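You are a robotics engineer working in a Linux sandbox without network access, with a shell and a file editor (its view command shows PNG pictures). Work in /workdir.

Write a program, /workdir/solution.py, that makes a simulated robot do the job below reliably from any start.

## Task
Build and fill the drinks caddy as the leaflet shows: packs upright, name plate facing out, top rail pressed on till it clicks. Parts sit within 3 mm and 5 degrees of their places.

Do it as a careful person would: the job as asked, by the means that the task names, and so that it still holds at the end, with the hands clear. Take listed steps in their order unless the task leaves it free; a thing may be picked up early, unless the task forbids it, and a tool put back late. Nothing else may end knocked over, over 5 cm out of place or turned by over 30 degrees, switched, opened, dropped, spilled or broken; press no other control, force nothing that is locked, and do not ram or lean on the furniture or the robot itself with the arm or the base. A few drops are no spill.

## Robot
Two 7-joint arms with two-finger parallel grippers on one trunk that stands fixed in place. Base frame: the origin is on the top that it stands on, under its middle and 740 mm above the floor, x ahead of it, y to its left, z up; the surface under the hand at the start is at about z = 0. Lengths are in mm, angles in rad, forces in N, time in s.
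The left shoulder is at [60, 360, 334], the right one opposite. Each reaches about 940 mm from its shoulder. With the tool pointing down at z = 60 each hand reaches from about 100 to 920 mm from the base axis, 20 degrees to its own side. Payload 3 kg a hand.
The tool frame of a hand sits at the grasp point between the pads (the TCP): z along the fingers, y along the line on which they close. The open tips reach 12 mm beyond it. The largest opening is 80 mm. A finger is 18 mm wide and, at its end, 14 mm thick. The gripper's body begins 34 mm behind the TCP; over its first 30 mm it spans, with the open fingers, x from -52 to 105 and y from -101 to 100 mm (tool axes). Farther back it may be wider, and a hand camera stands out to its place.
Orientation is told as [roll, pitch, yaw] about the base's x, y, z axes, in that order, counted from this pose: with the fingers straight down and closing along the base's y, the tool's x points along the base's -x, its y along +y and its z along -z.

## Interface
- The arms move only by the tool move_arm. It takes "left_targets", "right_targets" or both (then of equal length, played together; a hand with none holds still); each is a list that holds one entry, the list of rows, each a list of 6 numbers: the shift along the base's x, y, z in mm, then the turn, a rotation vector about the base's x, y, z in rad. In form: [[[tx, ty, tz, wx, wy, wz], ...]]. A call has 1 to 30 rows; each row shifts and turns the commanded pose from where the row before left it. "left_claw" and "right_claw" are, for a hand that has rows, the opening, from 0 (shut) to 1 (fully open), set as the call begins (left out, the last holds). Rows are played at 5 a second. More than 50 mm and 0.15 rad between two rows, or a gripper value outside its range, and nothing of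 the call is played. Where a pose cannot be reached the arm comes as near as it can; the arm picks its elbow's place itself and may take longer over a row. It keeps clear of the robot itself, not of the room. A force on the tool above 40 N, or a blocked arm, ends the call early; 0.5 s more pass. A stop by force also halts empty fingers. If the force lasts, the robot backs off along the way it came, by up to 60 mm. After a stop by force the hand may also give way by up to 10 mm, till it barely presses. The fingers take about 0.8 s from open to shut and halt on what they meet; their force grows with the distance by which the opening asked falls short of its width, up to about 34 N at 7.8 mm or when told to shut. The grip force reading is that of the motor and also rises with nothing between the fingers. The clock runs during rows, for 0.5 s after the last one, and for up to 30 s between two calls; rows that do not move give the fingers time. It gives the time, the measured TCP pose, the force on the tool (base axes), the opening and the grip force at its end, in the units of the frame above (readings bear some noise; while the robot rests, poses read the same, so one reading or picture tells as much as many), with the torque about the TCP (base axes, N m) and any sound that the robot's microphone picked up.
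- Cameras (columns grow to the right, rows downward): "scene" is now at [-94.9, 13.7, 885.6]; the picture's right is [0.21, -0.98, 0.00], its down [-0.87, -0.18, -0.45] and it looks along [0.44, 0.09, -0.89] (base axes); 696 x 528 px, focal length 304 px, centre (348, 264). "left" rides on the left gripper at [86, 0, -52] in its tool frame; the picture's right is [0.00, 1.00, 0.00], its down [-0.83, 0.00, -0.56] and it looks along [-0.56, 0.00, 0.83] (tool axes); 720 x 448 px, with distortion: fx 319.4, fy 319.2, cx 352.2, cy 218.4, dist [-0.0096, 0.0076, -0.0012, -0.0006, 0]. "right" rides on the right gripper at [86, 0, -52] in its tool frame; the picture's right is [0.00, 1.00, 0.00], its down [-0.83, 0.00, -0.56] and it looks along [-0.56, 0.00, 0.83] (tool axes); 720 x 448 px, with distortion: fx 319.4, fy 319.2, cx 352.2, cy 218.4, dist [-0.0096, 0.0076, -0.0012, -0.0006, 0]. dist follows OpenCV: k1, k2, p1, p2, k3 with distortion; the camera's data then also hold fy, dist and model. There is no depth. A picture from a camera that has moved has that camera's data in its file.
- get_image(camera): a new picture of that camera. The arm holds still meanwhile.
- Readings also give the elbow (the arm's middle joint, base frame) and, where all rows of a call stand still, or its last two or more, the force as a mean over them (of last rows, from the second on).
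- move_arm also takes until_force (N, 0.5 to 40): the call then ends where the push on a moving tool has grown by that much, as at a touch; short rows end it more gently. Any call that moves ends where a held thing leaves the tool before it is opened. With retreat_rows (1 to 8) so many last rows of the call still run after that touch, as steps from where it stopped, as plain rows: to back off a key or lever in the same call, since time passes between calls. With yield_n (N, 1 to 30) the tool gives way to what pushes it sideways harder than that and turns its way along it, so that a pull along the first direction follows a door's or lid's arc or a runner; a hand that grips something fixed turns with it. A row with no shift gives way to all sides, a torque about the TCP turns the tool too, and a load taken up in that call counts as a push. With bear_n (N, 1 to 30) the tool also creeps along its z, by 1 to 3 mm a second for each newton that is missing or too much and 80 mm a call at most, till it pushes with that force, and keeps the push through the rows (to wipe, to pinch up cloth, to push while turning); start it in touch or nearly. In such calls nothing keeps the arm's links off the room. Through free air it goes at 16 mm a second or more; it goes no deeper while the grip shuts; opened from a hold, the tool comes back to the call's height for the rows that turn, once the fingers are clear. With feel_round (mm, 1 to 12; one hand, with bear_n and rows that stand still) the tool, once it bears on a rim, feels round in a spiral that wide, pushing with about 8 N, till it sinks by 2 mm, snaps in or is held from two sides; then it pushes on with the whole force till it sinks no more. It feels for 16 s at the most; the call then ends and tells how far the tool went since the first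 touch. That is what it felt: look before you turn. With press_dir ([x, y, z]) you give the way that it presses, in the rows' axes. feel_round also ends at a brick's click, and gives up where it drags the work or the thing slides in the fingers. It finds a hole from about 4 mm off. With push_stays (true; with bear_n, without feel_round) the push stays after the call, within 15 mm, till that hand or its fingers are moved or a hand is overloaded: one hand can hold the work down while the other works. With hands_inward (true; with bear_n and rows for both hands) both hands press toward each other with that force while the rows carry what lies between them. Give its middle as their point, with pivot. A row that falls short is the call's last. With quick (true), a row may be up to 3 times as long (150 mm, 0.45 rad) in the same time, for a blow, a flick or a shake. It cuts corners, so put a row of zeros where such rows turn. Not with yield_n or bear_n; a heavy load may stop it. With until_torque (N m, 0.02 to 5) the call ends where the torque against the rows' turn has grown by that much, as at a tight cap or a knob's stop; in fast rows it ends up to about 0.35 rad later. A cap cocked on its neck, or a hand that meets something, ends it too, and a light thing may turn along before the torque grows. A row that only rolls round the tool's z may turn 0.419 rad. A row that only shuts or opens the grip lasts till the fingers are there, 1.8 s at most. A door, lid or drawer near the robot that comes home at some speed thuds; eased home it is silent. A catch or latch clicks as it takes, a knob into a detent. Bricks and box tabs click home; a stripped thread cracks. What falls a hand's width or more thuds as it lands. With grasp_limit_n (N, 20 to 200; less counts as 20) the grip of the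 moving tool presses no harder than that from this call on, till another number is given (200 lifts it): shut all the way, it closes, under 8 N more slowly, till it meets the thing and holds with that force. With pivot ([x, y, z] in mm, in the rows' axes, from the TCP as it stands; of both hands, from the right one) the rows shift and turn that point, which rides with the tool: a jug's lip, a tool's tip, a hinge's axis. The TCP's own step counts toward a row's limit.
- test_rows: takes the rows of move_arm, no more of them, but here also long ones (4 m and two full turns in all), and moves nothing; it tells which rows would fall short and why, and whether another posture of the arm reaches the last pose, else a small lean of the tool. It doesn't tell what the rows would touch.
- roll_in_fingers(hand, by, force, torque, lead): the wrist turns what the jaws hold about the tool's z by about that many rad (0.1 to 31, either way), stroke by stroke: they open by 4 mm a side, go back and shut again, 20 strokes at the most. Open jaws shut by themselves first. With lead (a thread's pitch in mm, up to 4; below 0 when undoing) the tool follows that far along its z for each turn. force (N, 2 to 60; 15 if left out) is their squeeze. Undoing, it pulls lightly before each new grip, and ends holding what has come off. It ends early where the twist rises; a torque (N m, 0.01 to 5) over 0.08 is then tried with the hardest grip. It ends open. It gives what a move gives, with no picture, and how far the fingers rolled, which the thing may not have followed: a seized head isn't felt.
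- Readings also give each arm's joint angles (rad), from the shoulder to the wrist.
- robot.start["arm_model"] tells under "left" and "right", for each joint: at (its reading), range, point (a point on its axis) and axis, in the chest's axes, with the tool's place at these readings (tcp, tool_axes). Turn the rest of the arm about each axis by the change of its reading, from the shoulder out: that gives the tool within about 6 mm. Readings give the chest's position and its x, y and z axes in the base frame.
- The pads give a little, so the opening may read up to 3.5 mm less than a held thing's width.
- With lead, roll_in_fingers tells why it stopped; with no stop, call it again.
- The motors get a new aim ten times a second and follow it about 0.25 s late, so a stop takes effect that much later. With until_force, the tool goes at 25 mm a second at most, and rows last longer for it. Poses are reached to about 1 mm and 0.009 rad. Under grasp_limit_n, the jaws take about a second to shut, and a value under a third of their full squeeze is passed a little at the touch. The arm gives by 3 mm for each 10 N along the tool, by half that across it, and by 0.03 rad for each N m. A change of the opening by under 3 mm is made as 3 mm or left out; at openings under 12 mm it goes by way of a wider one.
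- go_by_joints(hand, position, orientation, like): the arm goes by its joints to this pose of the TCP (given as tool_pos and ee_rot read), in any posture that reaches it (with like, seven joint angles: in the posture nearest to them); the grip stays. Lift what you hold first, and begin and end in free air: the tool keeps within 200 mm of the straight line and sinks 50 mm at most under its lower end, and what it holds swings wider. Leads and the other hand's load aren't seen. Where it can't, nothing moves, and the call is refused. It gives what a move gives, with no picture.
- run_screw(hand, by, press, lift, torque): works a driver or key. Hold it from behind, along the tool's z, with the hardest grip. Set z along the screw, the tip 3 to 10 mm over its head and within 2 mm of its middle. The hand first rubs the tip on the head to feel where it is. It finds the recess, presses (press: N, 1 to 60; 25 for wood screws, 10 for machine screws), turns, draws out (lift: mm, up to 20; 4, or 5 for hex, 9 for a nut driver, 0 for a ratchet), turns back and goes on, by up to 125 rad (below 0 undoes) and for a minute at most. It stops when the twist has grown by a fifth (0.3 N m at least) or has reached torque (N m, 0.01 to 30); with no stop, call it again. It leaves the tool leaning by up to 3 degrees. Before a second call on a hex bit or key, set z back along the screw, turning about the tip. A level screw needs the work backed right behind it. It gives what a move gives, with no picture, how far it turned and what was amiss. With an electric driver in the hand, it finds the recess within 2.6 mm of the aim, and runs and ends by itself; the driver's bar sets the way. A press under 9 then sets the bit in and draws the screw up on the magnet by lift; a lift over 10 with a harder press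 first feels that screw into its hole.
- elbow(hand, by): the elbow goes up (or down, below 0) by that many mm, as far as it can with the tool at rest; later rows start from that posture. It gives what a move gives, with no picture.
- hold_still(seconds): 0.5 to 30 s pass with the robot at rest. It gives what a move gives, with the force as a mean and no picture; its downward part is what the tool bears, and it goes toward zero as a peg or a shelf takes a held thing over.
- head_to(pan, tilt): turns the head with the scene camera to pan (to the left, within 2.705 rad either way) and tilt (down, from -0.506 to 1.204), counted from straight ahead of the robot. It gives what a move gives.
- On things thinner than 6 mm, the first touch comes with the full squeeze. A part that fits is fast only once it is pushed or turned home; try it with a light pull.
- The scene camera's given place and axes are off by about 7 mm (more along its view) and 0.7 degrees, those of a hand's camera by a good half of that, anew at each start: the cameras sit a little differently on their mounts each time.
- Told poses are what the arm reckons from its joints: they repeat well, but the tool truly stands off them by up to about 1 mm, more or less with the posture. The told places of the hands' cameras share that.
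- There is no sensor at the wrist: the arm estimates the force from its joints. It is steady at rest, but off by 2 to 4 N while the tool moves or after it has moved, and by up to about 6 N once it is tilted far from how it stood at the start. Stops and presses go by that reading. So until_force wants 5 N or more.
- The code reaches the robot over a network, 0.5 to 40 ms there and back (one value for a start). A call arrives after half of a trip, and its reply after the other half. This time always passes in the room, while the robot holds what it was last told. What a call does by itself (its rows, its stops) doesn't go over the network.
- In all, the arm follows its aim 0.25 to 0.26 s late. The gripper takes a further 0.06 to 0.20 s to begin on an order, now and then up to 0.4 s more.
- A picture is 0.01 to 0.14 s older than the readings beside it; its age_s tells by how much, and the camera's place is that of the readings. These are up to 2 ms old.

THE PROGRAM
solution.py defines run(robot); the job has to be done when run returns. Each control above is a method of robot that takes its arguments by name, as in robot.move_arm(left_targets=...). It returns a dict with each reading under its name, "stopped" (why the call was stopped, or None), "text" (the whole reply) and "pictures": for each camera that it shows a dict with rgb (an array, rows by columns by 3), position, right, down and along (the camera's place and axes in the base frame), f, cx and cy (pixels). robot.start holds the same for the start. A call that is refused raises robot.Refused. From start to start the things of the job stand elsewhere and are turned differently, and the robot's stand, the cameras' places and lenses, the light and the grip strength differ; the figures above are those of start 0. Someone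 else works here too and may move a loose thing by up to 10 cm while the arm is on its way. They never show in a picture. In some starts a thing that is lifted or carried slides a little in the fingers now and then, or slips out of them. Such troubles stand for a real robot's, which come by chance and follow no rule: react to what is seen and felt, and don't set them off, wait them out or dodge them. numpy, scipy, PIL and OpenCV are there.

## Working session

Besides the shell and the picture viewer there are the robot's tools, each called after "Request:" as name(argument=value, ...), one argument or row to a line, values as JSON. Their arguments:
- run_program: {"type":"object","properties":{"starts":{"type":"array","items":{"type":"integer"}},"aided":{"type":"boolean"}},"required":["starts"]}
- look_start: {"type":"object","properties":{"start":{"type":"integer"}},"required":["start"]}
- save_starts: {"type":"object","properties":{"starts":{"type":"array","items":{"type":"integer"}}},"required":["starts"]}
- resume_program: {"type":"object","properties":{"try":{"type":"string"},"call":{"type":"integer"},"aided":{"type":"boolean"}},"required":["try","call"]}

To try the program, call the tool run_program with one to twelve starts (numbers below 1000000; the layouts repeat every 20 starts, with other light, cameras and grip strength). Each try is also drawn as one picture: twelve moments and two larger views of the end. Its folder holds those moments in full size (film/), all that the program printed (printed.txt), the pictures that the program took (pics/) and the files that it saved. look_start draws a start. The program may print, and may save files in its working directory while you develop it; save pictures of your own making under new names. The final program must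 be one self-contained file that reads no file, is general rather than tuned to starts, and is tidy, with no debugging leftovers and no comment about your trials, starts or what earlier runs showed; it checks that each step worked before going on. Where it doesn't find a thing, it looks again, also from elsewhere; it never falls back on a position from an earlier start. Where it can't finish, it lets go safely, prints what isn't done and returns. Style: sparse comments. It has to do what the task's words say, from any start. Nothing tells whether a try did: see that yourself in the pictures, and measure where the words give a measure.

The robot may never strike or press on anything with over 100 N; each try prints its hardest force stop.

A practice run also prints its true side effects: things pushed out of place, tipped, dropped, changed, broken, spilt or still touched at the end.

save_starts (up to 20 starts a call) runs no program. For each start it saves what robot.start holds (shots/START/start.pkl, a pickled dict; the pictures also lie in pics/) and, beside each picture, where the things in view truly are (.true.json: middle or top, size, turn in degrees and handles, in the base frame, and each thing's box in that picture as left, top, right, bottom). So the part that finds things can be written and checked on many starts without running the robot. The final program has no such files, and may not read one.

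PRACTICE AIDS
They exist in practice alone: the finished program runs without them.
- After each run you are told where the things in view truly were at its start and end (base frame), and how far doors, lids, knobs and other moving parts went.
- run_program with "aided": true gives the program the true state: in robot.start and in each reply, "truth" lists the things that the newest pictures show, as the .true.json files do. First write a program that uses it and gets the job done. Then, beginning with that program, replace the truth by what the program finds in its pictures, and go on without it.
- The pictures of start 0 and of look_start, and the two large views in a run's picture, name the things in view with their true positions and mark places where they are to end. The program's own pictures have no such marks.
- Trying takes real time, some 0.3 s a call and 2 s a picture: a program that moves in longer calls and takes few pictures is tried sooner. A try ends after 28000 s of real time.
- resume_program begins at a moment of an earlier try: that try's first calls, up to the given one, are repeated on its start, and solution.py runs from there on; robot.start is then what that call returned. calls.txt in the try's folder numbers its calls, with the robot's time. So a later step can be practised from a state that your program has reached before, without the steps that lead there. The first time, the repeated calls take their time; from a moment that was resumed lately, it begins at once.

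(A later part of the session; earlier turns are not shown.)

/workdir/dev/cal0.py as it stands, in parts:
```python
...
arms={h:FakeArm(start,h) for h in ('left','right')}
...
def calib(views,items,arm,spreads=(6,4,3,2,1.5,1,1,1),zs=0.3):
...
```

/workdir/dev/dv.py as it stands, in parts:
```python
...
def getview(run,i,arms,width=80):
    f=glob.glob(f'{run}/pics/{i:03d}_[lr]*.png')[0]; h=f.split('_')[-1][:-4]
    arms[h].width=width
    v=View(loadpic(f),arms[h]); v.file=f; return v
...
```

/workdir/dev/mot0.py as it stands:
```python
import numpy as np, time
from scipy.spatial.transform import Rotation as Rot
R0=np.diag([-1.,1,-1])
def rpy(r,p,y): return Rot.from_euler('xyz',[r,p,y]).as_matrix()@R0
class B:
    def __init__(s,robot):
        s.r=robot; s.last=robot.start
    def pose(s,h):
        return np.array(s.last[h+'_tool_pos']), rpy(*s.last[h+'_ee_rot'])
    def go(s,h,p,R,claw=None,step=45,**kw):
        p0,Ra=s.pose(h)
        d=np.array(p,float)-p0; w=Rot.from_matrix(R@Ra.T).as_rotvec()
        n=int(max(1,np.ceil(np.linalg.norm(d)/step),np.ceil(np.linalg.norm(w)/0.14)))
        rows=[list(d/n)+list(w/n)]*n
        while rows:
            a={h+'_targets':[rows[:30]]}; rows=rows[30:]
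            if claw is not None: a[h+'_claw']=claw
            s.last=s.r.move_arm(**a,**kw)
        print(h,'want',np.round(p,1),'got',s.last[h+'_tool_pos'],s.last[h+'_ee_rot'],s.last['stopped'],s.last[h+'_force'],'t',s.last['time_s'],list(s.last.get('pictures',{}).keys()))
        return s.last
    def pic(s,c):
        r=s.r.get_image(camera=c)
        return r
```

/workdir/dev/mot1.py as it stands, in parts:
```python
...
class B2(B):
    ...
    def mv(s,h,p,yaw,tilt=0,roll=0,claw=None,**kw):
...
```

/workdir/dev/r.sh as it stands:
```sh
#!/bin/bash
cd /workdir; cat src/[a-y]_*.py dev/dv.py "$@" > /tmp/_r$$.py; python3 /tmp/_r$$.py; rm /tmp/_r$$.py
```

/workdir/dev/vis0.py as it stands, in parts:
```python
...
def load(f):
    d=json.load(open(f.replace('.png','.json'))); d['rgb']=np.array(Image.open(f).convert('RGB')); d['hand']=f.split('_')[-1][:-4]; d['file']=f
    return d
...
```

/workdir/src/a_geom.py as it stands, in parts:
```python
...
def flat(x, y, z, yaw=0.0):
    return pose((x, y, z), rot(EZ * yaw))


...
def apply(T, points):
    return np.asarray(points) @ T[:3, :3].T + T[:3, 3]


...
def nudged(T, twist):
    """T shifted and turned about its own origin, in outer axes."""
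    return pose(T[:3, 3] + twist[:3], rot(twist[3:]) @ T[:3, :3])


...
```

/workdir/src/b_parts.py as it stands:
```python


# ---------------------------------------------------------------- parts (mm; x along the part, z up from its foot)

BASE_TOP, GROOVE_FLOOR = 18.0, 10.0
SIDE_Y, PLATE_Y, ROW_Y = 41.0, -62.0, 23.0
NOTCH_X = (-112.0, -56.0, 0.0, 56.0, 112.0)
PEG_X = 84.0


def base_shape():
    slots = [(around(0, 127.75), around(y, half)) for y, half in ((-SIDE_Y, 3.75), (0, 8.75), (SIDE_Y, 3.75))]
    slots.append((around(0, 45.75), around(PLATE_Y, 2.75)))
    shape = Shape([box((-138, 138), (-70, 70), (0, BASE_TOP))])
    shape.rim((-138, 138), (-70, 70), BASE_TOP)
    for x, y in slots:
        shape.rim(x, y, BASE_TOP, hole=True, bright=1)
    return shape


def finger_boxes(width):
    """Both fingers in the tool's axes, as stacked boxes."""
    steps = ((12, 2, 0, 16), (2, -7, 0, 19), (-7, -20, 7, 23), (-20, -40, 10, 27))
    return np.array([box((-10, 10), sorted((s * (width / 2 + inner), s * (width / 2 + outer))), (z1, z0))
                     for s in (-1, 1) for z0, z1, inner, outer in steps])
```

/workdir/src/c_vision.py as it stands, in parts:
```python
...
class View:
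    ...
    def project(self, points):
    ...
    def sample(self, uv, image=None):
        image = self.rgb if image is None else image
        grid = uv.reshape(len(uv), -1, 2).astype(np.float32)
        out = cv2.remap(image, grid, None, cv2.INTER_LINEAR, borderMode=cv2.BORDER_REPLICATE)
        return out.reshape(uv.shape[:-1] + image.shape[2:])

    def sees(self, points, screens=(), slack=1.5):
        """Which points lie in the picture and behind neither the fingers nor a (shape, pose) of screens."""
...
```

```bash
cd /workdir; cat dev/mot0.py dev/kin0.py dev/mot1.py > solution.py; cat >> solution.py <<'EOF'
import json
def run(robot):
    b=B2(robot); pi=np.pi; log=[]
    b.mv('left',[480,420,300],0)
    b.mv('right',[350,-50,250],0,0)
    b.mv('right',[294,150,120],0.8,0)
    def snap(tag):
        r=b.pic('right'); p=r['pictures']['right']
        log.append(dict(tag=tag,cum=cum.tolist(),pos=b.last['right_tool_pos'],rot=b.last['right_ee_rot'],q=b.last['right_joint angles'],f=b.last['right_force'],t=b.last['time_s']))
    cum=np.zeros(6)
    def rel(*rows):
        nonlocal cum
        b.last=robot.move_arm(right_targets=[[list(map(float,r)) for r in rows]]); cum=cum+np.sum(rows,0)
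    snap('arrive'); snap('again')
    b.last=robot.hold_still(seconds=1); snap('hold')
    b.last=robot.hold_still(seconds=2); snap('hold')
    rel([0]*6); snap('zero')
    for i in range(5): rel([0,0,0,0,0,.003]); snap('yaw+')
    for i in range(5): rel([0,0,0,0,0,-.003]); snap('yaw-')
    for i in range(4): rel([0,.4,0,0,0,0]); snap('y+')
    for i in range(4): rel([0,-.4,0,0,0,0]); snap('y-')
    for i in range(3): rel([0,0,-4,0,0,0]); snap('z-')
    for i in range(3): rel([0,0,4,0,0,0]); snap('z+')
    for i in range(2):
        rel([0,0,0,0,0,.1],[0,0,0,0,0,-.1]); snap('from+')
        rel([0,0,0,0,0,-.1],[0,0,0,0,0,.1]); snap('from-')
        rel([20,0,0,0,0,0],[-20,0,0,0,0,0]); snap('fromx+')
        rel([0,20,0,0,0,0],[0,-20,0,0,0,0]); snap('fromy+')
    json.dump(log,open('log.json','w'))
EOF
```

```text
(no output)
```

Request:
run_program(
  starts=[0],
)

```text
start 0: the program ran to its end; ended at 36 s after 75 calls; force stops 0; side effects: none; picture: runs/005_start0/film.png
truly, at the start (base frame, mm): caddy base middle [294.0, 171.0, 9.0], turned -90.0 degrees; long side middle [228.0, 467.0, 37.0], turned -87.0 degrees; long side middle [293.0, 470.0, 37.0], turned -87.0 degrees; thick middle wall middle [363.0, 474.0, 44.0], turned -87.0 degrees; dark divider middle [226.0, -55.0, 33.0], turned 0.0 degrees; dark divider middle [226.0, -195.0, 33.0], turned 0.0 degrees; dark divider middle [272.0, -55.0, 33.0], turned 0.0 degrees; dark divider middle [272.0, -195.0, 33.0], turned 0.0 degrees; dark divider middle [318.0, -55.0, 33.0], turned 0.0 degrees; name plate middle [318.0, -195.0, 27.0], turned -90.0 degrees; orange drink pack middle [377.0, -160.0, 51.0], turned -152.0 degrees; cocoa drink pack middle [447.0, 41.0, 41.0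], turned -169.0 degrees; lemon drink pack middle [529.0, -315.0, 23.0], turned 56.0 degrees; mint drink pack middle [364.0, -71.0, 51.0], turned -89.0 degrees; berry drink pack middle [402.0, -327.0, 23.0], turned 105.0 degrees; coffee drink pack middle [463.0, -125.0, 51.0], turned 5.0 degrees
truly, at the end (base frame, mm): caddy base middle [294.0, 171.0, 9.0], turned -90.0 degrees; long side middle [228.0, 467.0, 37.0], turned -87.0 degrees; long side middle [293.0, 470.0, 37.0], turned -87.0 degrees; thick middle wall middle [363.0, 474.0, 44.0], turned -87.0 degrees; dark divider middle [226.0, -55.0, 33.0], turned 0.0 degrees; dark divider middle [226.0, -195.0, 33.0], turned 0.0 degrees; dark divider middle [272.0, -55.0, 33.0], turned 0.0 degrees; dark divider middle [272.0, -195.0, 33.0], turned 0.0 degrees; dark divider middle [318.0, -55.0, 33.0], turned 0.0 degrees; name plate middle [318.0, -195.0, 27.0], turned -90.0 degrees; orange drink pack middle [377.0, -160.0, 51.0], turned -152.0 degrees; cocoa drink pack middle [447.0, 41.0, 41.0], turned -169.0 degrees; lemon drink pack middle [529.0, -315.0, 23.0], turned 56.0 degrees; mint drink pack middle [364.0, -71.0, 51.0], turned -89.0 degrees; berry drink pack middle [402.0, -327.0, 23.0], turned 105.0 degrees; coffee drink pack middle [463.0, -125.0, 51.0], turned 5.0 degrees
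left [480. 420. 300.] [0. 0. 0.] err [ 0.9 -0.9 -0.5] [0.    0.    0.003] None [0.6, 0.0, 0.0] [-0.017, -0.333, -0.117, 2.513, -0.047, 0.96, -0.099] t 2.3
right [350. -50. 250.] [0. 0. 0.] err [-0.8  0.4  0.7] [ 0.    -0.002  0.   ] None [-0.5, -1.6, -1.3] [0.476, -0.271, 0.347, 2.58, 0.122, 0.82, 0.728] t 4.0
right [294. 150. 120.] [0.8 0.  0. ] err [ 0.5 -0.2 -0.2] [-0.003 -0.003 -0.002] None [1.2, -0.1, 0.0] [0.679, 0.41, 0.452, 2.173, -0.309, 0.62, 0.557] t 5.9
```

```bash
cd /workdir; sed -i 's/-62.0, 23.0/-61.0, 23.0/; s/around(0, 45.75), around(PLATE_Y, 2.75)/around(0, 45.5), around(PLATE_Y, 2.65)/' src/b_parts.py; cat > /tmp/t3.py <<'EOF'
vr=[getview('runs/004_start0',i,arms) for i in (52,54,56,59,61,63,66,68,70,73,75)]
a=arms['right']; T,=calib(vr,[(S,flat(294,171,0,-PI/2),[10,10,10,.02,.02,.1])],a); a.doubt=0
run=sorted(glob.glob('runs/*'))[-1]; log=json.load(open(run+'/log.json'))
fs=sorted(glob.glob(run+'/pics/*right.png'))[1:]
vs=[getview(run,int(os.path.basename(f)[:3]),arms) for f in fs]
v0=vs[0]
# dense alignment against the first picture on the planes of the base top
g0=cv2.GaussianBlur(v0.rgb.mean(2),(0,0),0.8)
xs,ys=np.meshgrid(np.arange(-136,136,1.),np.arange(-69,69,1.)); X=apply(T,np.c_[xs.ravel(),ys.ravel(),np.full(xs.size,18.)])
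X=X[v0.sees(X,slack=5)]; X=X[:len(X)//100*100].reshape(-1,100,3)
def hp(v): g=v.rgb.mean(2); return cv2.GaussianBlur(g,(0,0),1.0)/cv2.GaussianBlur(g,(0,0),6)
ref=v0.sample(v0.project(X),hp(v0)); tool0=v0.tool.copy()
for v,l in zip(vs,log):
    told=gap(tool0,v.tool); im=hp(v); t0=v.tool.copy()
    def res(x):
        v.told=nudged(t0,x*[1,1,1,.01,.01,.01])@a.mount
        return (v.sample(v.project(X),im)-ref).ravel()
    x=np.zeros(6)
    for it in range(8):
        r=res(x); J=np.array([(res(x+.1*e)-res(x-.1*e))/.2 for e in np.eye(6)]).T; x-=np.linalg.lstsq(J,r,rcond=None)[0]
    true=gap(tool0,nudged(t0,x*[1,1,1,.01,.01,.01])); k=[1,1,1,1e3,1e3,1e3]
    f=lambda z:' '.join('%5.1f'%q for q in np.array(z)*k)
    print('%-7s cmd %s | told %s | true %s'%(l['tag'],f(l['cum']),f(told),f(true)),l['q'])
EOF
time dev/r.sh dev/cal0.py dev/metro.py /tmp/t3.py | tail -42
```

```text
 [  1.     -0.001  -0.001   0.77 ]
 [ -0.     -0.562   0.827 -52.3  ]
 [  0.      0.      0.      1.   ]]
cal [-0.255  1.209  5.838] [ 0.002 -0.001  0.002] sd [0.328 0.402 0.59  0.001 0.001 0.002]
[294.914 172.091  -0.356] [ 0.002 -0.001 -1.582]
arrive  cmd   0.0   0.0   0.0   0.0   0.0   0.0 | told   0.0   0.0   0.0   0.0   0.0   0.0 | true   0.0   0.0   0.0   0.0   0.0   0.0 [0.679, 0.41, 0.452, 2.173, -0.309, 0.62, 0.557]
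again   cmd   0.0   0.0   0.0   0.0   0.0   0.0 | told   0.0   0.0   0.0   0.2   0.0  -0.0 | true  -0.0  -0.0  -0.0  -0.0  -0.0   0.0 [0.679, 0.41, 0.452, 2.173, -0.309, 0.62, 0.557]
hold    cmd   0.0   0.0   0.0   0.0   0.0   0.0 | told  -0.4   0.0  -0.5   3.3  -0.6  -2.4 | true  -0.1  -0.1   0.1   5.6  -1.9  -3.5 [0.679, 0.41, 0.452, 2.176, -0.311, 0.614, 0.56]
hold    cmd   0.0   0.0   0.0   0.0   0.0   0.0 | told  -0.4   0.0  -0.5   3.3  -0.5  -2.4 | true  -0.1  -0.1   0.1   5.5  -1.6  -3.5 [0.679, 0.41, 0.452, 2.176, -0.311, 0.614, 0.56]
zero    cmd   0.0   0.0   0.0   0.0   0.0   0.0 | told  -0.4   0.0  -0.5   3.3  -0.5  -2.4 | true  -0.1  -0.1   0.1   5.5  -1.5  -3.5 [0.679, 0.41, 0.452, 2.176, -0.311, 0.614, 0.56]
yaw+    cmd   0.0   0.0   0.0   0.0   0.0   3.0 | told  -0.3   0.1  -0.5   3.5  -0.7   6.4 | true  -0.1  -0.1   0.1   5.7  -2.3   5.4 [0.677, 0.41, 0.454, 2.176, -0.311, 0.614, 0.552]
yaw+    cmd   0.0   0.0   0.0   0.0   0.0   6.0 | told  -0.3   0.0  -0.7   3.5  -0.6   6.1 | true  -0.2  -0.1   0.0   5.5  -2.4   5.1 [0.677, 0.41, 0.454, 2.176, -0.311, 0.614, 0.552]
yaw+    cmd   0.0   0.0   0.0   0.0   0.0   9.0 | told  -0.3   0.1  -0.5   3.5  -0.6   6.1 | true  -0.2  -0.0   0.0   5.5  -2.8   5.1 [0.677, 0.41, 0.454, 2.176, -0.311, 0.614, 0.552]
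yaw+    cmd   0.0   0.0   0.0   0.0   0.0  12.0 | told  -0.3   0.2  -0.6   3.5  -0.6  14.8 | true  -0.1  -0.0   0.1   5.4  -1.7  13.8 [0.675, 0.41, 0.456, 2.176, -0.312, 0.614, 0.543]
yaw+    cmd   0.0   0.0   0.0   0.0   0.0  15.0 | told  -0.3   0.1  -0.7   3.4  -0.5  14.8 | true  -0.1  -0.0   0.0   5.4  -2.1  13.8 [0.675, 0.41, 0.456, 2.176, -0.312, 0.614, 0.543]
yaw-    cmd   0.0   0.0   0.0   0.0   0.0  12.0 | told  -0.3   0.1  -0.7   3.4  -0.6  14.8 | true  -0.1  -0.0   0.0   5.4  -1.8  13.7 [0.675, 0.41, 0.456, 2.176, -0.312, 0.614, 0.543]
yaw-    cmd   0.0   0.0   0.0   0.0   0.0   9.0 | told  -0.3   0.1  -0.7   3.4  -0.6  14.8 | true  -0.1  -0.1   0.0   5.4  -1.9  13.8 [0.675, 0.41, 0.456, 2.176, -0.312, 0.614, 0.543]
yaw-    cmd   0.0   0.0   0.0   0.0   0.0   6.0 | told  -0.2   0.0  -0.7   3.1  -0.3   6.0 | true  -0.1  -0.1  -0.1   5.4  -2.4   5.0 [0.677, 0.41, 0.454, 2.176, -0.311, 0.614, 0.552]
yaw-    cmd   0.0   0.0   0.0   0.0   0.0   3.0 | told  -0.2   0.0  -0.7   3.2  -0.5   6.1 | true  -0.1  -0.1  -0.0   5.7  -2.5   5.2 [0.677, 0.41, 0.454, 2.176, -0.311, 0.614, 0.552]
yaw-    cmd   0.0   0.0   0.0   0.0   0.0   0.0 | told  -0.3   0.0  -0.7   3.2  -0.4   6.1 | true  -0.1  -0.1  -0.0   5.5  -2.5   5.1 [0.677, 0.41, 0.454, 2.176, -0.311, 0.614, 0.552]
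y+      cmd   0.0   0.4   0.0   0.0   0.0   0.0 | told  -0.3   0.0  -0.7   3.2  -0.4   6.2 | true  -0.1  -0.1  -0.0   5.6  -2.1   5.2 [0.677, 0.41, 0.454, 2.176, -0.311, 0.614, 0.552]
y+      cmd   0.0   0.8   0.0   0.0   0.0   0.0 | told  -0.5   1.1  -0.8   3.4  -0.6   6.3 | true  -0.2   0.9   0.0   5.6  -2.1   5.3 [0.679, 0.412, 0.452, 2.173, -0.312, 0.616, 0.553]
y+      cmd   0.0   1.2   0.0   0.0   0.0   0.0 | told  -0.6   1.0  -0.9   3.3  -0.5   6.3 | true  -0.3   0.8  -0.1   5.7  -2.3   5.3 [0.679, 0.412, 0.454, 2.173, -0.312, 0.616, 0.553]
y+      cmd   0.0   1.6   0.0   0.0   0.0   0.0 | told  -0.6   1.1  -0.8   3.4  -0.5   6.3 | true  -0.3   0.8  -0.0   5.6  -2.2   5.1 [0.679, 0.412, 0.454, 2.173, -0.312, 0.616, 0.553]
y-      cmd   0.0   1.2   0.0   0.0   0.0   0.0 | told  -0.6   1.1  -0.8   3.4  -0.5   6.3 | true  -0.3   0.8  -0.0   5.6  -2.6   5.2 [0.679, 0.412, 0.454, 2.173, -0.312, 0.616, 0.553]
y-      cmd   0.0   0.8   0.0   0.0   0.0   0.0 | told  -0.6   1.0  -0.8   3.4  -0.5   6.3 | true  -0.3   0.8  -0.0   5.6  -2.3   5.2 [0.679, 0.412, 0.454, 2.173, -0.312, 0.616, 0.553]
y-      cmd   0.0   0.4   0.0   0.0   0.0   0.0 | told  -0.6   1.1  -0.8   3.4  -0.6   6.3 | true  -0.3   0.8  -0.0   5.7  -2.3   5.2 [0.679, 0.412, 0.454, 2.173, -0.312, 0.616, 0.553]
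y-      cmd   0.0   0.0   0.0   0.0   0.0   0.0 | told  -0.2  -0.2  -0.6   3.2  -0.6   6.2 | true  -0.1  -0.1  -0.1   5.2  -2.4   4.9 [0.677, 0.41, 0.454, 2.176, -0.311, 0.614, 0.552]
z-      cmd   0.0   0.0  -4.0   0.0   0.0   0.0 | told  -0.1   0.0  -3.7   2.9  -0.7   6.3 | true   0.1  -0.0  -3.0   5.3  -1.2   5.1 [0.681, 0.417, 0.449, 2.175, -0.316, 0.609, 0.555]
z-      cmd   0.0   0.0  -8.0   0.0   0.0   0.0 | told  -0.2   0.1  -8.1   3.4  -0.6   6.1 | true   0.1   0.2  -7.6   5.4  -1.2   5.1 [0.684, 0.428, 0.443, 2.173, -0.323, 0.6, 0.56]
z-      cmd   0.0   0.0 -12.0   0.0   0.0   0.0 | told  -0.4   0.1 -12.9   3.3  -0.4   6.1 | true  -0.0   0.4 -12.3   4.8  -0.5   4.9 [0.689, 0.438, 0.438, 2.173, -0.332, 0.592, 0.565]
z+      cmd   0.0   0.0  -8.0   0.0   0.0   0.0 | told  -0.1   0.2  -7.8   3.2  -1.0   6.0 | true   0.3   0.2  -7.2   5.5  -1.7   5.4 [0.686, 0.428, 0.443, 2.173, -0.323, 0.6, 0.56]
z+      cmd   0.0   0.0  -4.0   0.0   0.0   0.0 | told  -0.0   0.2  -4.1   3.4  -1.0   6.3 | true   0.1   0.0  -3.5   5.1  -1.9   5.2 [0.681, 0.419, 0.449, 2.175, -0.318, 0.607, 0.555]
z+      cmd   0.0   0.0   0.0   0.0   0.0   0.0 | told  -0.4  -0.2  -0.9   3.5  -0.6   5.9 | true  -0.1  -0.1  -0.2   5.4  -2.1   5.0 [0.679, 0.41, 0.452, 2.176, -0.311, 0.614, 0.552]
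from+   cmd   0.0   0.0   0.0   0.0   0.0   0.0 | told  -0.4   0.3  -0.7   3.4  -0.7  -0.3 | true  -0.1  -0.1  -0.1   5.5  -1.6  -1.4 [0.681, 0.41, 0.45, 2.176, -0.309, 0.614, 0.557]
from-   cmd   0.0   0.0   0.0   0.0   0.0   0.0 | told   0.2   0.6  -0.1   3.3   0.4  -1.3 | true   0.5   0.3   0.3   5.6  -1.1  -1.7 [0.681, 0.41, 0.45, 2.175, -0.307, 0.616, 0.555]
fromx+  cmd   0.0   0.0   0.0   0.0   0.0   0.0 | told  -0.0   0.0  -0.2   3.0   1.5   4.3 | true   0.7  -0.1   0.2   5.0  -0.5   2.8 [0.679, 0.41, 0.452, 2.175, -0.305, 0.616, 0.548]
fromy+  cmd   0.0   0.0   0.0   0.0   0.0   0.0 | told  -0.4   0.3  -0.6   4.1   1.9   4.6 | true  -0.0   0.0  -0.2   6.6   0.6   3.7 [0.679, 0.41, 0.452, 2.175, -0.305, 0.614, 0.548]
from+   cmd   0.0   0.0   0.0   0.0   0.0   0.0 | told   0.2  -0.2  -0.6   3.7   2.2   6.3 | true   0.8  -0.4  -0.2   6.0   0.6   4.7 [0.679, 0.41, 0.45, 2.175, -0.305, 0.614, 0.545]
from-   cmd   0.0   0.0   0.0   0.0   0.0   0.0 | told  -0.3   0.6  -0.1   3.8   2.5   0.9 | true  -0.3   0.2   0.5   6.6   1.1   0.4 [0.681, 0.408, 0.45, 2.175, -0.302, 0.616, 0.55]
fromx+  cmd   0.0   0.0   0.0   0.0   0.0   0.0 | told  -0.4  -0.8  -0.5   3.8   1.8  -0.4 | true   0.5  -0.7   0.2   5.9   0.7  -1.9 [0.681, 0.407, 0.449, 2.178, -0.302, 0.613, 0.552]
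fromy+  cmd   0.0   0.0   0.0   0.0   0.0   0.0 | told  -0.0  -0.3  -0.5   5.1   2.5  -0.2 | true   0.6  -0.4   0.3   7.6   1.2  -1.2 [0.681, 0.408, 0.449, 2.176, -0.302, 0.613, 0.548]
real	0m8.591s
user	0m15.176s
sys	0m0.330s
```

```bash
cd /workdir; cat dev/mot0.py dev/kin0.py dev/mot1.py > solution.py; cat >> solution.py <<'EOF'
import json
def run(robot):
    b=B2(robot); pi=np.pi; log=[]
    b.mv('left',[480,420,300],0)
    b.mv('right',[350,-50,250],0,0)
    b.mv('right',[294,150,120],0.8,0)
    cum=np.zeros(6); p0,Ra=b.pose('right')
    def rel(tag,*rows,**kw):
        nonlocal cum
        t=b.last['time_s']
        b.last=robot.move_arm(right_targets=[[list(map(float,r)) for r in rows]],**kw); cum=cum+np.sum(rows,0)
        p,R=b.pose('right'); got=np.r_[p-p0,Rot.from_matrix(R@Ra.T).as_rotvec()]
        f=lambda z:' '.join('%5.1f'%q for q in np.array(z)*[1,1,1,1e3,1e3,1e3])
        log.append('%-8s cmd %s | got %s | err %s dt %.1f %s'%(tag,f(cum),f(got),f(got-cum),b.last['time_s']-t,b.last['right_force']))
    Z=[0]*6
    rel('zero',Z); rel('zero',Z)
    for s in (10,-11,12,-13,14,-15,17,-19,21,-25,30,-31):
        rel('yaw',[0,0,0,0,0,s/1e3])
    for s in (1.1,-1.3,1.5,-1.7,1.9,-2.2,2.5,-2.8,3.3,-4,5,-5.3):
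        rel('y',[0,s,0,0,0,0])
    for s in (12,-13,14,-15,17,-19,21,-17):
        rel('yawZ',[0,0,0,0,0,s/1e3],Z,Z)
    for s in (1.5,-1.7,1.9,-2.2,2.5,-2.8,3.3,-2.5):
        rel('yZ',[0,s,0,0,0,0],Z,Z)
    for s in (12,-13,14,-15,17,-19,21,-17):
        rel('both',[0,s/7,0,0,0,s/1e3],Z,Z)
    for s in (-1,-1,-1,1,1,1):
        rel('slow',*[[0,0,s*.5,0,0,0]]*10)
    for s in (-1,-1,1,1):
        rel('force',*[[0,0,s*2,0,0,0]]*5,until_force=6)
    for s in (-1,1,-1,1):
        rel('z40',[0,0,s*40,0,0,0]); rel('zero',Z)
    for s in (1,-1):
        rel('rot',*[[0,0,0,0,0,s*.14]]*5); rel('zero',Z); rel('zero',Z)
    open('log.txt','w').write('\n'.join(log))
EOF
```

```text
(no output)
```

Request:
run_program(
  starts=[0],
)

```text
start 0: the program ran to its end; ended at 83 s after 77 calls; force stops 0; side effects: none; picture: runs/006_start0/film.png
truly, at the start (base frame, mm): caddy base middle [294.0, 171.0, 9.0], turned -90.0 degrees; long side middle [228.0, 467.0, 37.0], turned -87.0 degrees; long side middle [293.0, 470.0, 37.0], turned -87.0 degrees; thick middle wall middle [363.0, 474.0, 44.0], turned -87.0 degrees; dark divider middle [226.0, -55.0, 33.0], turned 0.0 degrees; dark divider middle [226.0, -195.0, 33.0], turned 0.0 degrees; dark divider middle [272.0, -55.0, 33.0], turned 0.0 degrees; dark divider middle [272.0, -195.0, 33.0], turned 0.0 degrees; dark divider middle [318.0, -55.0, 33.0], turned 0.0 degrees; name plate middle [318.0, -195.0, 27.0], turned -90.0 degrees; orange drink pack middle [377.0, -160.0, 51.0], turned -152.0 degrees; cocoa drink pack middle [447.0, 41.0, 41.0], turned -169.0 degrees; lemon drink pack middle [529.0, -315.0, 23.0], turned 56.0 degrees; mint drink pack middle [364.0, -71.0, 51.0], turned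 -89.0 degrees; berry drink pack middle [402.0, -327.0, 23.0], turned 105.0 degrees; coffee drink pack middle [463.0, -125.0, 51.0], turned 5.0 degrees
truly, at the end (base frame, mm): caddy base middle [294.0, 171.0, 9.0], turned -90.0 degrees; long side middle [228.0, 467.0, 37.0], turned -87.0 degrees; long side middle [293.0, 470.0, 37.0], turned -87.0 degrees; thick middle wall middle [363.0, 474.0, 44.0], turned -87.0 degrees; dark divider middle [226.0, -55.0, 33.0], turned 0.0 degrees; dark divider middle [226.0, -195.0, 33.0], turned 0.0 degrees; dark divider middle [272.0, -55.0, 33.0], turned 0.0 degrees; dark divider middle [272.0, -195.0, 33.0], turned 0.0 degrees; dark divider middle [318.0, -55.0, 33.0], turned 0.0 degrees; name plate middle [318.0, -195.0, 27.0], turned -90.0 degrees; orange drink pack middle [377.0, -160.0, 51.0], turned -152.0 degrees; cocoa drink pack middle [447.0, 41.0, 41.0], turned -169.0 degrees; lemon drink pack middle [529.0, -315.0, 23.0], turned 56.0 degrees; mint drink pack middle [364.0, -71.0, 51.0], turned -89.0 degrees; berry drink pack middle [402.0, -327.0, 23.0], turned 105.0 degrees; coffee drink pack middle [463.0, -125.0, 51.0], turned 5.0 degrees
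left [480. 420. 300.] [0. 0. 0.] err [-0.2 -0.4 -0.2] [-0.003 -0.003  0.002] None [1.4, -0.1, 0.8] [-0.017, -0.339, -0.12, 2.517, -0.044, 0.958, -0.105] t 1.6
right [350. -50. 250.] [0. 0. 0.] err [-1.1  0.3  0.2] [ 0.    -0.002  0.   ] None [1.2, -0.5, -0.5] [0.476, -0.271, 0.347, 2.581, 0.122, 0.819, 0.728] t 3.2
right [294. 150. 120.] [0.8 0.  0. ] err [ 1.5 -0.8 -1. ] [-0.003 -0.    -0.002] None [0.8, -1.9, 0.3] [0.675, 0.412, 0.454, 2.173, -0.307, 0.62, 0.552] t 5.3
```

```bash
cd /workdir; cat runs/006*/log.txt
```

```text
zero     cmd   0.0   0.0   0.0   0.0   0.0   0.0 | got  -0.1   0.2   0.0   2.8   0.0  -0.0 | err  -0.1   0.2   0.0   2.8   0.0  -0.0 dt 0.7 [1.2, -0.8, 0.3]
zero     cmd   0.0   0.0   0.0   0.0   0.0   0.0 | got  -0.1   0.1   0.0   2.8   0.0  -0.0 | err  -0.1   0.1   0.0   2.8   0.0  -0.0 dt 0.7 [1.3, -0.8, 0.3]
yaw      cmd   0.0   0.0   0.0   0.0   0.0  10.0 | got  -0.1   0.2   0.0   2.8   0.0   8.0 | err  -0.1   0.2   0.0   2.8   0.0  -2.0 dt 0.7 [1.0, 0.1, 0.2]
yaw      cmd   0.0   0.0   0.0   0.0   0.0  -1.0 | got   0.0   0.1  -0.2   1.4   1.4  -1.0 | err   0.0   0.1  -0.2   1.4   1.4  -0.0 dt 0.8 [0.9, -0.3, 0.8]
yaw      cmd   0.0   0.0   0.0   0.0   0.0  11.0 | got  -0.2   0.1   0.4   2.8   0.0   8.0 | err  -0.2   0.1   0.4   2.8   0.0  -3.0 dt 0.7 [0.6, -0.4, 0.3]
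yaw      cmd   0.0   0.0   0.0   0.0   0.0  -2.0 | got  -0.1   0.2   0.3   1.4   1.4  -0.0 | err  -0.1   0.2   0.3   1.4   1.4   2.0 dt 0.7 [0.0, 0.2, -0.3]
yaw      cmd   0.0   0.0   0.0   0.0   0.0  12.0 | got  -0.3   0.3   0.4   2.8   0.1  15.0 | err  -0.3   0.3   0.4   2.8   0.1   3.0 dt 0.7 [0.1, 0.5, -0.5]
yaw      cmd   0.0   0.0   0.0   0.0   0.0  -3.0 | got  -0.1   0.2   0.2   2.8   0.0  -1.0 | err  -0.1   0.2   0.2   2.8   0.0   2.0 dt 0.7 [-0.5, 0.9, -0.6]
yaw      cmd   0.0   0.0   0.0   0.0   0.0  14.0 | got  -0.2   0.3   0.3   2.8   0.1  17.0 | err  -0.2   0.3   0.3   2.8   0.1   3.0 dt 0.7 [-0.1, 1.3, -0.6]
yaw      cmd   0.0   0.0   0.0   0.0   0.0  -5.0 | got  -0.1   0.2   0.2   2.8   0.0  -1.0 | err  -0.1   0.2   0.2   2.8   0.0   4.0 dt 0.7 [0.2, 1.2, -0.8]
yaw      cmd   0.0   0.0   0.0   0.0   0.0  16.0 | got  -0.2   0.3   0.2   2.8   0.1  17.0 | err  -0.2   0.3   0.2   2.8   0.1   1.0 dt 0.7 [0.4, 0.7, -0.7]
yaw      cmd   0.0   0.0   0.0   0.0   0.0  -9.0 | got   0.0   0.2   0.0   2.8   0.0  -7.0 | err   0.0   0.2   0.0   2.8   0.0   2.0 dt 0.7 [-0.9, 1.1, -0.5]
yaw      cmd   0.0   0.0   0.0   0.0   0.0  21.0 | got  -0.2   0.3   0.1   2.8   0.1  21.0 | err  -0.2   0.3   0.1   2.8   0.1  -0.0 dt 0.7 [-0.5, 1.3, -0.2]
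yaw      cmd   0.0   0.0   0.0   0.0   0.0 -10.0 | got   0.1   0.2   0.0   2.8   0.0  -7.0 | err   0.1   0.2   0.0   2.8   0.0   3.0 dt 0.7 [-0.3, 1.2, 0.0]
y        cmd   0.0   1.1   0.0   0.0   0.0 -10.0 | got  -0.1   1.6   0.1   2.8   0.0  -6.0 | err  -0.1   0.5   0.1   2.8   0.0   4.0 dt 0.7 [0.4, 0.4, 0.0]
y        cmd   0.0  -0.2   0.0   0.0   0.0 -10.0 | got   0.0   0.2   0.2   2.8   0.0  -7.0 | err   0.0   0.4   0.2   2.8   0.0   3.0 dt 0.7 [-0.3, 1.0, 0.3]
y        cmd   0.0   1.3   0.0   0.0   0.0 -10.0 | got  -0.4   1.1   0.1   2.8   0.0  -7.0 | err  -0.4  -0.2   0.1   2.8   0.0   3.0 dt 0.8 [-0.2, 0.4, 0.6]
y        cmd   0.0  -0.4   0.0   0.0   0.0 -10.0 | got  -0.1   0.2  -0.1   2.8   0.0  -7.0 | err  -0.1   0.6  -0.1   2.8   0.0   3.0 dt 0.7 [0.0, 0.3, 0.7]
y        cmd   0.0   1.5   0.0   0.0   0.0 -10.0 | got  -0.1   1.8   0.6   2.8   0.0  -7.0 | err  -0.1   0.3   0.6   2.8   0.0   3.0 dt 0.7 [-0.1, -0.8, 0.8]
y        cmd   0.0  -0.7   0.0   0.0   0.0 -10.0 | got  -0.5  -0.3   0.7   2.8   0.0  -7.0 | err  -0.5   0.4   0.7   2.8   0.0   3.0 dt 0.7 [0.4, -0.3, 1.0]
y        cmd   0.0   1.8   0.0   0.0   0.0 -10.0 | got  -0.1   2.2   0.7   2.8   0.0  -7.0 | err  -0.1   0.4   0.7   2.8   0.0   3.0 dt 0.7 [0.0, -0.5, 1.5]
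y        cmd   0.0  -1.0   0.0   0.0   0.0 -10.0 | got   0.1  -0.6   0.4   2.8   0.0  -6.0 | err   0.1   0.4   0.4   2.8   0.0   4.0 dt 0.7 [0.7, 0.8, 0.9]
y        cmd   0.0   2.3   0.0   0.0   0.0 -10.0 | got  -0.1   2.4   0.7   2.8   0.0  -7.0 | err  -0.1   0.1   0.7   2.8   0.0   3.0 dt 0.7 [0.5, -0.1, 0.9]
y        cmd   0.0  -1.7   0.0   0.0   0.0 -10.0 | got  -0.4  -1.3   0.3   2.8   0.0  -6.0 | err  -0.4   0.4   0.3   2.8   0.0   4.0 dt 0.7 [-0.6, 0.3, 1.5]
y        cmd   0.0   3.3   0.0   0.0   0.0 -10.0 | got  -0.2   3.6   0.4   2.8   0.0  -6.0 | err  -0.2   0.3   0.4   2.8   0.0   4.0 dt 0.7 [-0.4, -0.6, 0.9]
y        cmd   0.0  -2.0   0.0   0.0   0.0 -10.0 | got   0.0  -1.8   0.4   2.8   0.0  -7.0 | err   0.0   0.2   0.4   2.8   0.0   3.0 dt 0.7 [-0.6, 0.6, 0.1]
yawZ     cmd   0.0  -2.0   0.0   0.0   0.0   2.0 | got   0.0  -1.7   0.4   2.8   0.0   1.0 | err   0.0   0.3   0.4   2.8   0.0  -1.0 dt 1.2 [-1.1, 0.7, 0.1]
yawZ     cmd   0.0  -2.0   0.0   0.0   0.0 -11.0 | got   0.0  -1.7   0.4   2.8   0.0  -7.0 | err   0.0   0.3   0.4   2.8   0.0   4.0 dt 1.1 [-0.9, 0.6, 0.0]
yawZ     cmd   0.0  -2.0   0.0   0.0   0.0   3.0 | got   0.0  -1.7   0.3   2.8   0.0   1.0 | err   0.0   0.3   0.3   2.8   0.0  -2.0 dt 1.1 [-0.2, 1.1, -0.4]
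yawZ     cmd   0.0  -2.0   0.0   0.0   0.0 -12.0 | got   0.1  -1.9   0.7   1.4   1.4 -13.0 | err   0.1   0.1   0.7   1.4   1.4  -1.0 dt 1.1 [-0.3, -0.4, -0.7]
yawZ     cmd   0.0  -2.0   0.0   0.0   0.0   5.0 | got   0.1  -1.8   0.6   1.4   1.4   5.0 | err   0.1   0.2   0.6   1.4   1.4  -0.0 dt 1.1 [-0.7, -0.8, -1.0]
yawZ     cmd   0.0  -2.0   0.0   0.0   0.0 -14.0 | got   0.1  -1.8   0.6   1.4   1.4 -12.0 | err   0.1   0.2   0.6   1.4   1.4   2.0 dt 1.1 [-0.5, -1.0, -1.1]
yawZ     cmd   0.0  -2.0   0.0   0.0   0.0   7.0 | got   0.1  -1.8   0.5   1.4   1.4   5.0 | err   0.1   0.2   0.5   1.4   1.4  -2.0 dt 1.1 [-0.4, -0.5, -0.8]
yawZ     cmd   0.0  -2.0   0.0   0.0   0.0 -10.0 | got   0.2  -1.9   0.4   2.1   0.7 -11.0 | err   0.2   0.1   0.4   2.1   0.7  -1.0 dt 1.1 [-0.1, -1.0, -0.6]
yZ       cmd   0.0  -0.5   0.0   0.0   0.0 -10.0 | got  -0.2   0.0   0.3   2.1   0.7 -11.0 | err  -0.2   0.5   0.3   2.1   0.7  -1.0 dt 1.1 [0.3, -1.4, -0.6]
yZ       cmd   0.0  -2.2   0.0   0.0   0.0 -10.0 | got  -0.1  -1.7   0.3   2.1   0.7 -11.0 | err  -0.1   0.5   0.3   2.1   0.7  -1.0 dt 1.1 [0.3, 0.3, -0.7]
yZ       cmd   0.0  -0.3   0.0   0.0   0.0 -10.0 | got   0.0   0.1   0.2   2.1   0.7 -11.0 | err   0.0   0.4   0.2   2.1   0.7  -1.0 dt 1.1 [0.0, -0.4, 0.6]
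yZ       cmd   0.0  -2.5   0.0   0.0   0.0 -10.0 | got  -0.6  -2.0   0.3   2.1   0.7 -11.0 | err  -0.6   0.5   0.3   2.1   0.7  -1.0 dt 1.1 [0.4, 0.3, 0.3]
yZ       cmd   0.0  -0.0   0.0   0.0   0.0 -10.0 | got  -0.1   0.2   0.1   2.1   0.7 -11.0 | err  -0.1   0.2   0.1   2.1   0.7  -1.0 dt 1.1 [0.0, -1.0, 0.4]
yZ       cmd   0.0  -2.8   0.0   0.0   0.0 -10.0 | got  -0.1  -2.6   0.6   2.1   0.7 -11.0 | err  -0.1   0.2   0.6   2.1   0.7  -1.0 dt 1.2 [1.2, 0.2, -0.8]
yZ       cmd   0.0   0.5   0.0   0.0   0.0 -10.0 | got  -0.6   0.8   0.5   2.1   0.7 -11.0 | err  -0.6   0.3   0.5   2.1   0.7  -1.0 dt 1.1 [0.6, 0.0, -0.5]
yZ       cmd   0.0  -2.0   0.0   0.0   0.0 -10.0 | got  -0.1  -1.1   0.7   2.1   0.7 -11.0 | err  -0.1   0.9   0.7   2.1   0.7  -1.0 dt 1.1 [0.7, 0.7, 0.7]
both     cmd   0.0  -0.3   0.0   0.0   0.0   2.0 | got  -0.2   0.1   0.6   2.8   0.0   5.0 | err  -0.2   0.4   0.6   2.8   0.0   3.0 dt 1.1 [0.0, 0.3, 1.0]
both     cmd   0.0  -2.1   0.0   0.0   0.0 -11.0 | got   0.2  -1.8   0.4   2.1   0.7 -11.0 | err   0.2   0.3   0.4   2.1   0.7  -0.0 dt 1.1 [-0.7, 1.2, 0.6]
both     cmd   0.0  -0.1   0.0   0.0   0.0   3.0 | got  -0.2  -0.2   0.5   2.8   0.0   5.0 | err  -0.2  -0.1   0.5   2.8   0.0   2.0 dt 1.1 [0.1, -0.4, 1.0]
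both     cmd   0.0  -2.3   0.0   0.0   0.0 -12.0 | got  -0.8  -2.3   0.3   2.8   0.0 -13.0 | err  -0.8  -0.0   0.3   2.8   0.0  -1.0 dt 1.1 [-0.1, 0.4, 0.3]
both     cmd   0.0   0.1   0.0   0.0   0.0   5.0 | got  -0.7   0.5   0.3   2.8   0.0   3.0 | err  -0.7   0.4   0.3   2.8   0.0  -2.0 dt 1.1 [1.1, -0.4, 0.1]
both     cmd   0.0  -2.6   0.0   0.0   0.0 -14.0 | got  -0.1  -1.9   0.2   2.8   0.0 -14.0 | err  -0.1   0.7   0.2   2.8   0.0  -0.0 dt 1.1 [-0.6, -0.2, -0.5]
both     cmd   0.0   0.4   0.0   0.0   0.0   7.0 | got  -0.8   0.7   0.3   2.8   0.0   7.0 | err  -0.8   0.3   0.3   2.8   0.0  -0.0 dt 1.1 [0.1, -0.3, -0.3]
both     cmd   0.0  -2.0   0.0   0.0   0.0 -10.0 | got  -0.2  -2.0   0.2   2.8   0.0  -9.0 | err  -0.2   0.0   0.2   2.8   0.0   1.0 dt 1.2 [0.9, 0.8, 0.3]
slow     cmd   0.0  -2.0  -5.0   0.0   0.0 -10.0 | got   0.0  -2.0  -4.1   2.8   0.0  -7.0 | err   0.0   0.0   0.9   2.8   0.0   3.0 dt 2.5 [0.4, 0.6, 0.4]
slow     cmd   0.0  -2.0 -10.0   0.0   0.0 -10.0 | got  -0.1  -1.7  -9.5   2.8   0.0  -7.0 | err  -0.1   0.3   0.5   2.8   0.0   3.0 dt 2.5 [-0.9, 0.0, 0.9]
slow     cmd   0.0  -2.0 -15.0   0.0   0.0 -10.0 | got  -0.6  -1.8 -14.2   2.8   0.0  -9.0 | err  -0.6   0.2   0.8   2.8   0.0   1.0 dt 2.5 [-0.5, -1.5, 1.2]
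slow     cmd   0.0  -2.0 -10.0   0.0   0.0 -10.0 | got  -0.2  -1.7  -9.8   2.8   0.0  -9.0 | err  -0.2   0.3   0.2   2.8   0.0   1.0 dt 2.5 [-0.3, -1.1, -1.0]
slow     cmd   0.0  -2.0  -5.0   0.0   0.0 -10.0 | got  -0.2  -2.0  -4.3   2.8   0.0  -9.0 | err  -0.2   0.0   0.7   2.8   0.0   1.0 dt 2.5 [-1.0, -1.8, -0.2]
slow     cmd   0.0  -2.0   0.0   0.0   0.0 -10.0 | got  -0.2  -2.1   0.7   2.8   0.0  -9.0 | err  -0.2  -0.1   0.7   2.8   0.0   1.0 dt 2.5 [-0.4, -1.4, -0.4]
force    cmd   0.0  -2.0 -10.0   0.0   0.0 -10.0 | got  -0.1  -1.0  -9.2   2.8   0.0  -7.0 | err  -0.1   1.0   0.8   2.8   0.0   3.0 dt 1.5 [-0.2, -0.3, 1.4]
force    cmd   0.0  -2.0 -20.0   0.0   0.0 -10.0 | got  -0.3  -1.5 -19.3   2.8   0.0  -7.0 | err  -0.3   0.5   0.7   2.8   0.0   3.0 dt 1.5 [0.2, 0.4, 0.6]
force    cmd   0.0  -2.0 -10.0   0.0   0.0 -10.0 | got  -0.6  -1.2  -9.0   2.8   0.0  -7.0 | err  -0.6   0.8   1.0   2.8   0.0   3.0 dt 1.5 [-0.7, -0.6, -1.8]
force    cmd   0.0  -2.0   0.0   0.0   0.0 -10.0 | got  -0.3  -2.0   0.1   2.8   0.0  -9.0 | err  -0.3   0.0   0.1   2.8   0.0   1.0 dt 1.5 [-0.7, -1.0, -1.2]
z40      cmd   0.0  -2.0 -40.0   0.0   0.0 -10.0 | got  -0.5  -1.7 -39.5   1.4   1.4  -9.0 | err  -0.5   0.3   0.5   1.4   1.4   1.0 dt 0.7 [-0.8, -0.9, 1.2]
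zero     cmd   0.0  -2.0 -40.0   0.0   0.0 -10.0 | got  -0.4  -2.0 -39.7   2.8   0.0  -9.0 | err  -0.4   0.0   0.3   2.8   0.0   1.0 dt 0.7 [-0.4, -0.8, 1.2]
z40      cmd   0.0  -2.0   0.0   0.0   0.0 -10.0 | got  -0.6  -2.2   0.2   2.8   0.0  -7.0 | err  -0.6  -0.2   0.2   2.8   0.0   3.0 dt 0.8 [0.1, 0.3, -0.8]
zero     cmd   0.0  -2.0   0.0   0.0   0.0 -10.0 | got  -0.7  -1.9   0.2   2.8   0.0  -9.0 | err  -0.7   0.1   0.2   2.8   0.0   1.0 dt 0.7 [0.1, 0.4, -0.6]
z40      cmd   0.0  -2.0 -40.0   0.0   0.0 -10.0 | got  -0.7  -1.9 -39.4   1.4   1.4  -9.0 | err  -0.7   0.1   0.6   1.4   1.4   1.0 dt 0.7 [-0.8, -0.1, 0.6]
zero     cmd   0.0  -2.0 -40.0   0.0   0.0 -10.0 | got  -0.3  -2.2 -39.3   2.8   0.0  -9.0 | err  -0.3  -0.2   0.7   2.8   0.0   1.0 dt 0.7 [-0.8, -0.1, 0.6]
z40      cmd   0.0  -2.0   0.0   0.0   0.0 -10.0 | got  -0.3  -2.0   0.4   4.2   1.4  -9.0 | err  -0.3   0.0   0.4   4.2   1.4   1.0 dt 0.7 [0.5, 0.4, -0.9]
zero     cmd   0.0  -2.0   0.0   0.0   0.0 -10.0 | got  -0.4  -1.6   0.4   2.8   0.0  -7.0 | err  -0.4   0.4   0.4   2.8   0.0   3.0 dt 0.7 [0.6, 0.4, -0.9]
rot      cmd   0.0  -2.0   0.0   0.0   0.0 690.0 | got  -0.1  -1.9   0.7   1.4  -1.8 694.0 | err  -0.1   0.1   0.7   1.4  -1.8   4.0 dt 1.5 [0.1, -0.7, 0.3]
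zero     cmd   0.0  -2.0   0.0   0.0   0.0 690.0 | got  -0.2  -1.9   0.9   1.9  -0.8 691.0 | err  -0.2   0.1   0.9   1.9  -0.8   1.0 dt 0.7 [0.3, -0.4, 0.2]
zero     cmd   0.0  -2.0   0.0   0.0   0.0 690.0 | got  -0.2  -1.9   0.9   1.9  -0.8 691.0 | err  -0.2   0.1   0.9   1.9  -0.8   1.0 dt 0.7 [0.2, -0.4, 0.2]
rot      cmd   0.0  -2.0   0.0   0.0   0.0 -10.0 | got   0.0  -1.7   0.3   2.8   0.0 -12.0 | err   0.0   0.3   0.3   2.8   0.0  -2.0 dt 1.5 [-0.8, -0.6, 1.2]
zero     cmd   0.0  -2.0   0.0   0.0   0.0 -10.0 | got  -0.2  -1.6   0.3   2.8   0.0  -7.0 | err  -0.2   0.4   0.3   2.8   0.0   3.0 dt 0.7 [-0.9, -0.5, 1.2]
zero     cmd   0.0  -2.0   0.0   0.0   0.0 -10.0 | got  -0.2  -1.6   0.3   2.8   0.0  -7.0 | err  -0.2   0.4   0.3   2.8   0.0   3.0 dt 0.8 [-0.9, -0.5, 1.2]
```

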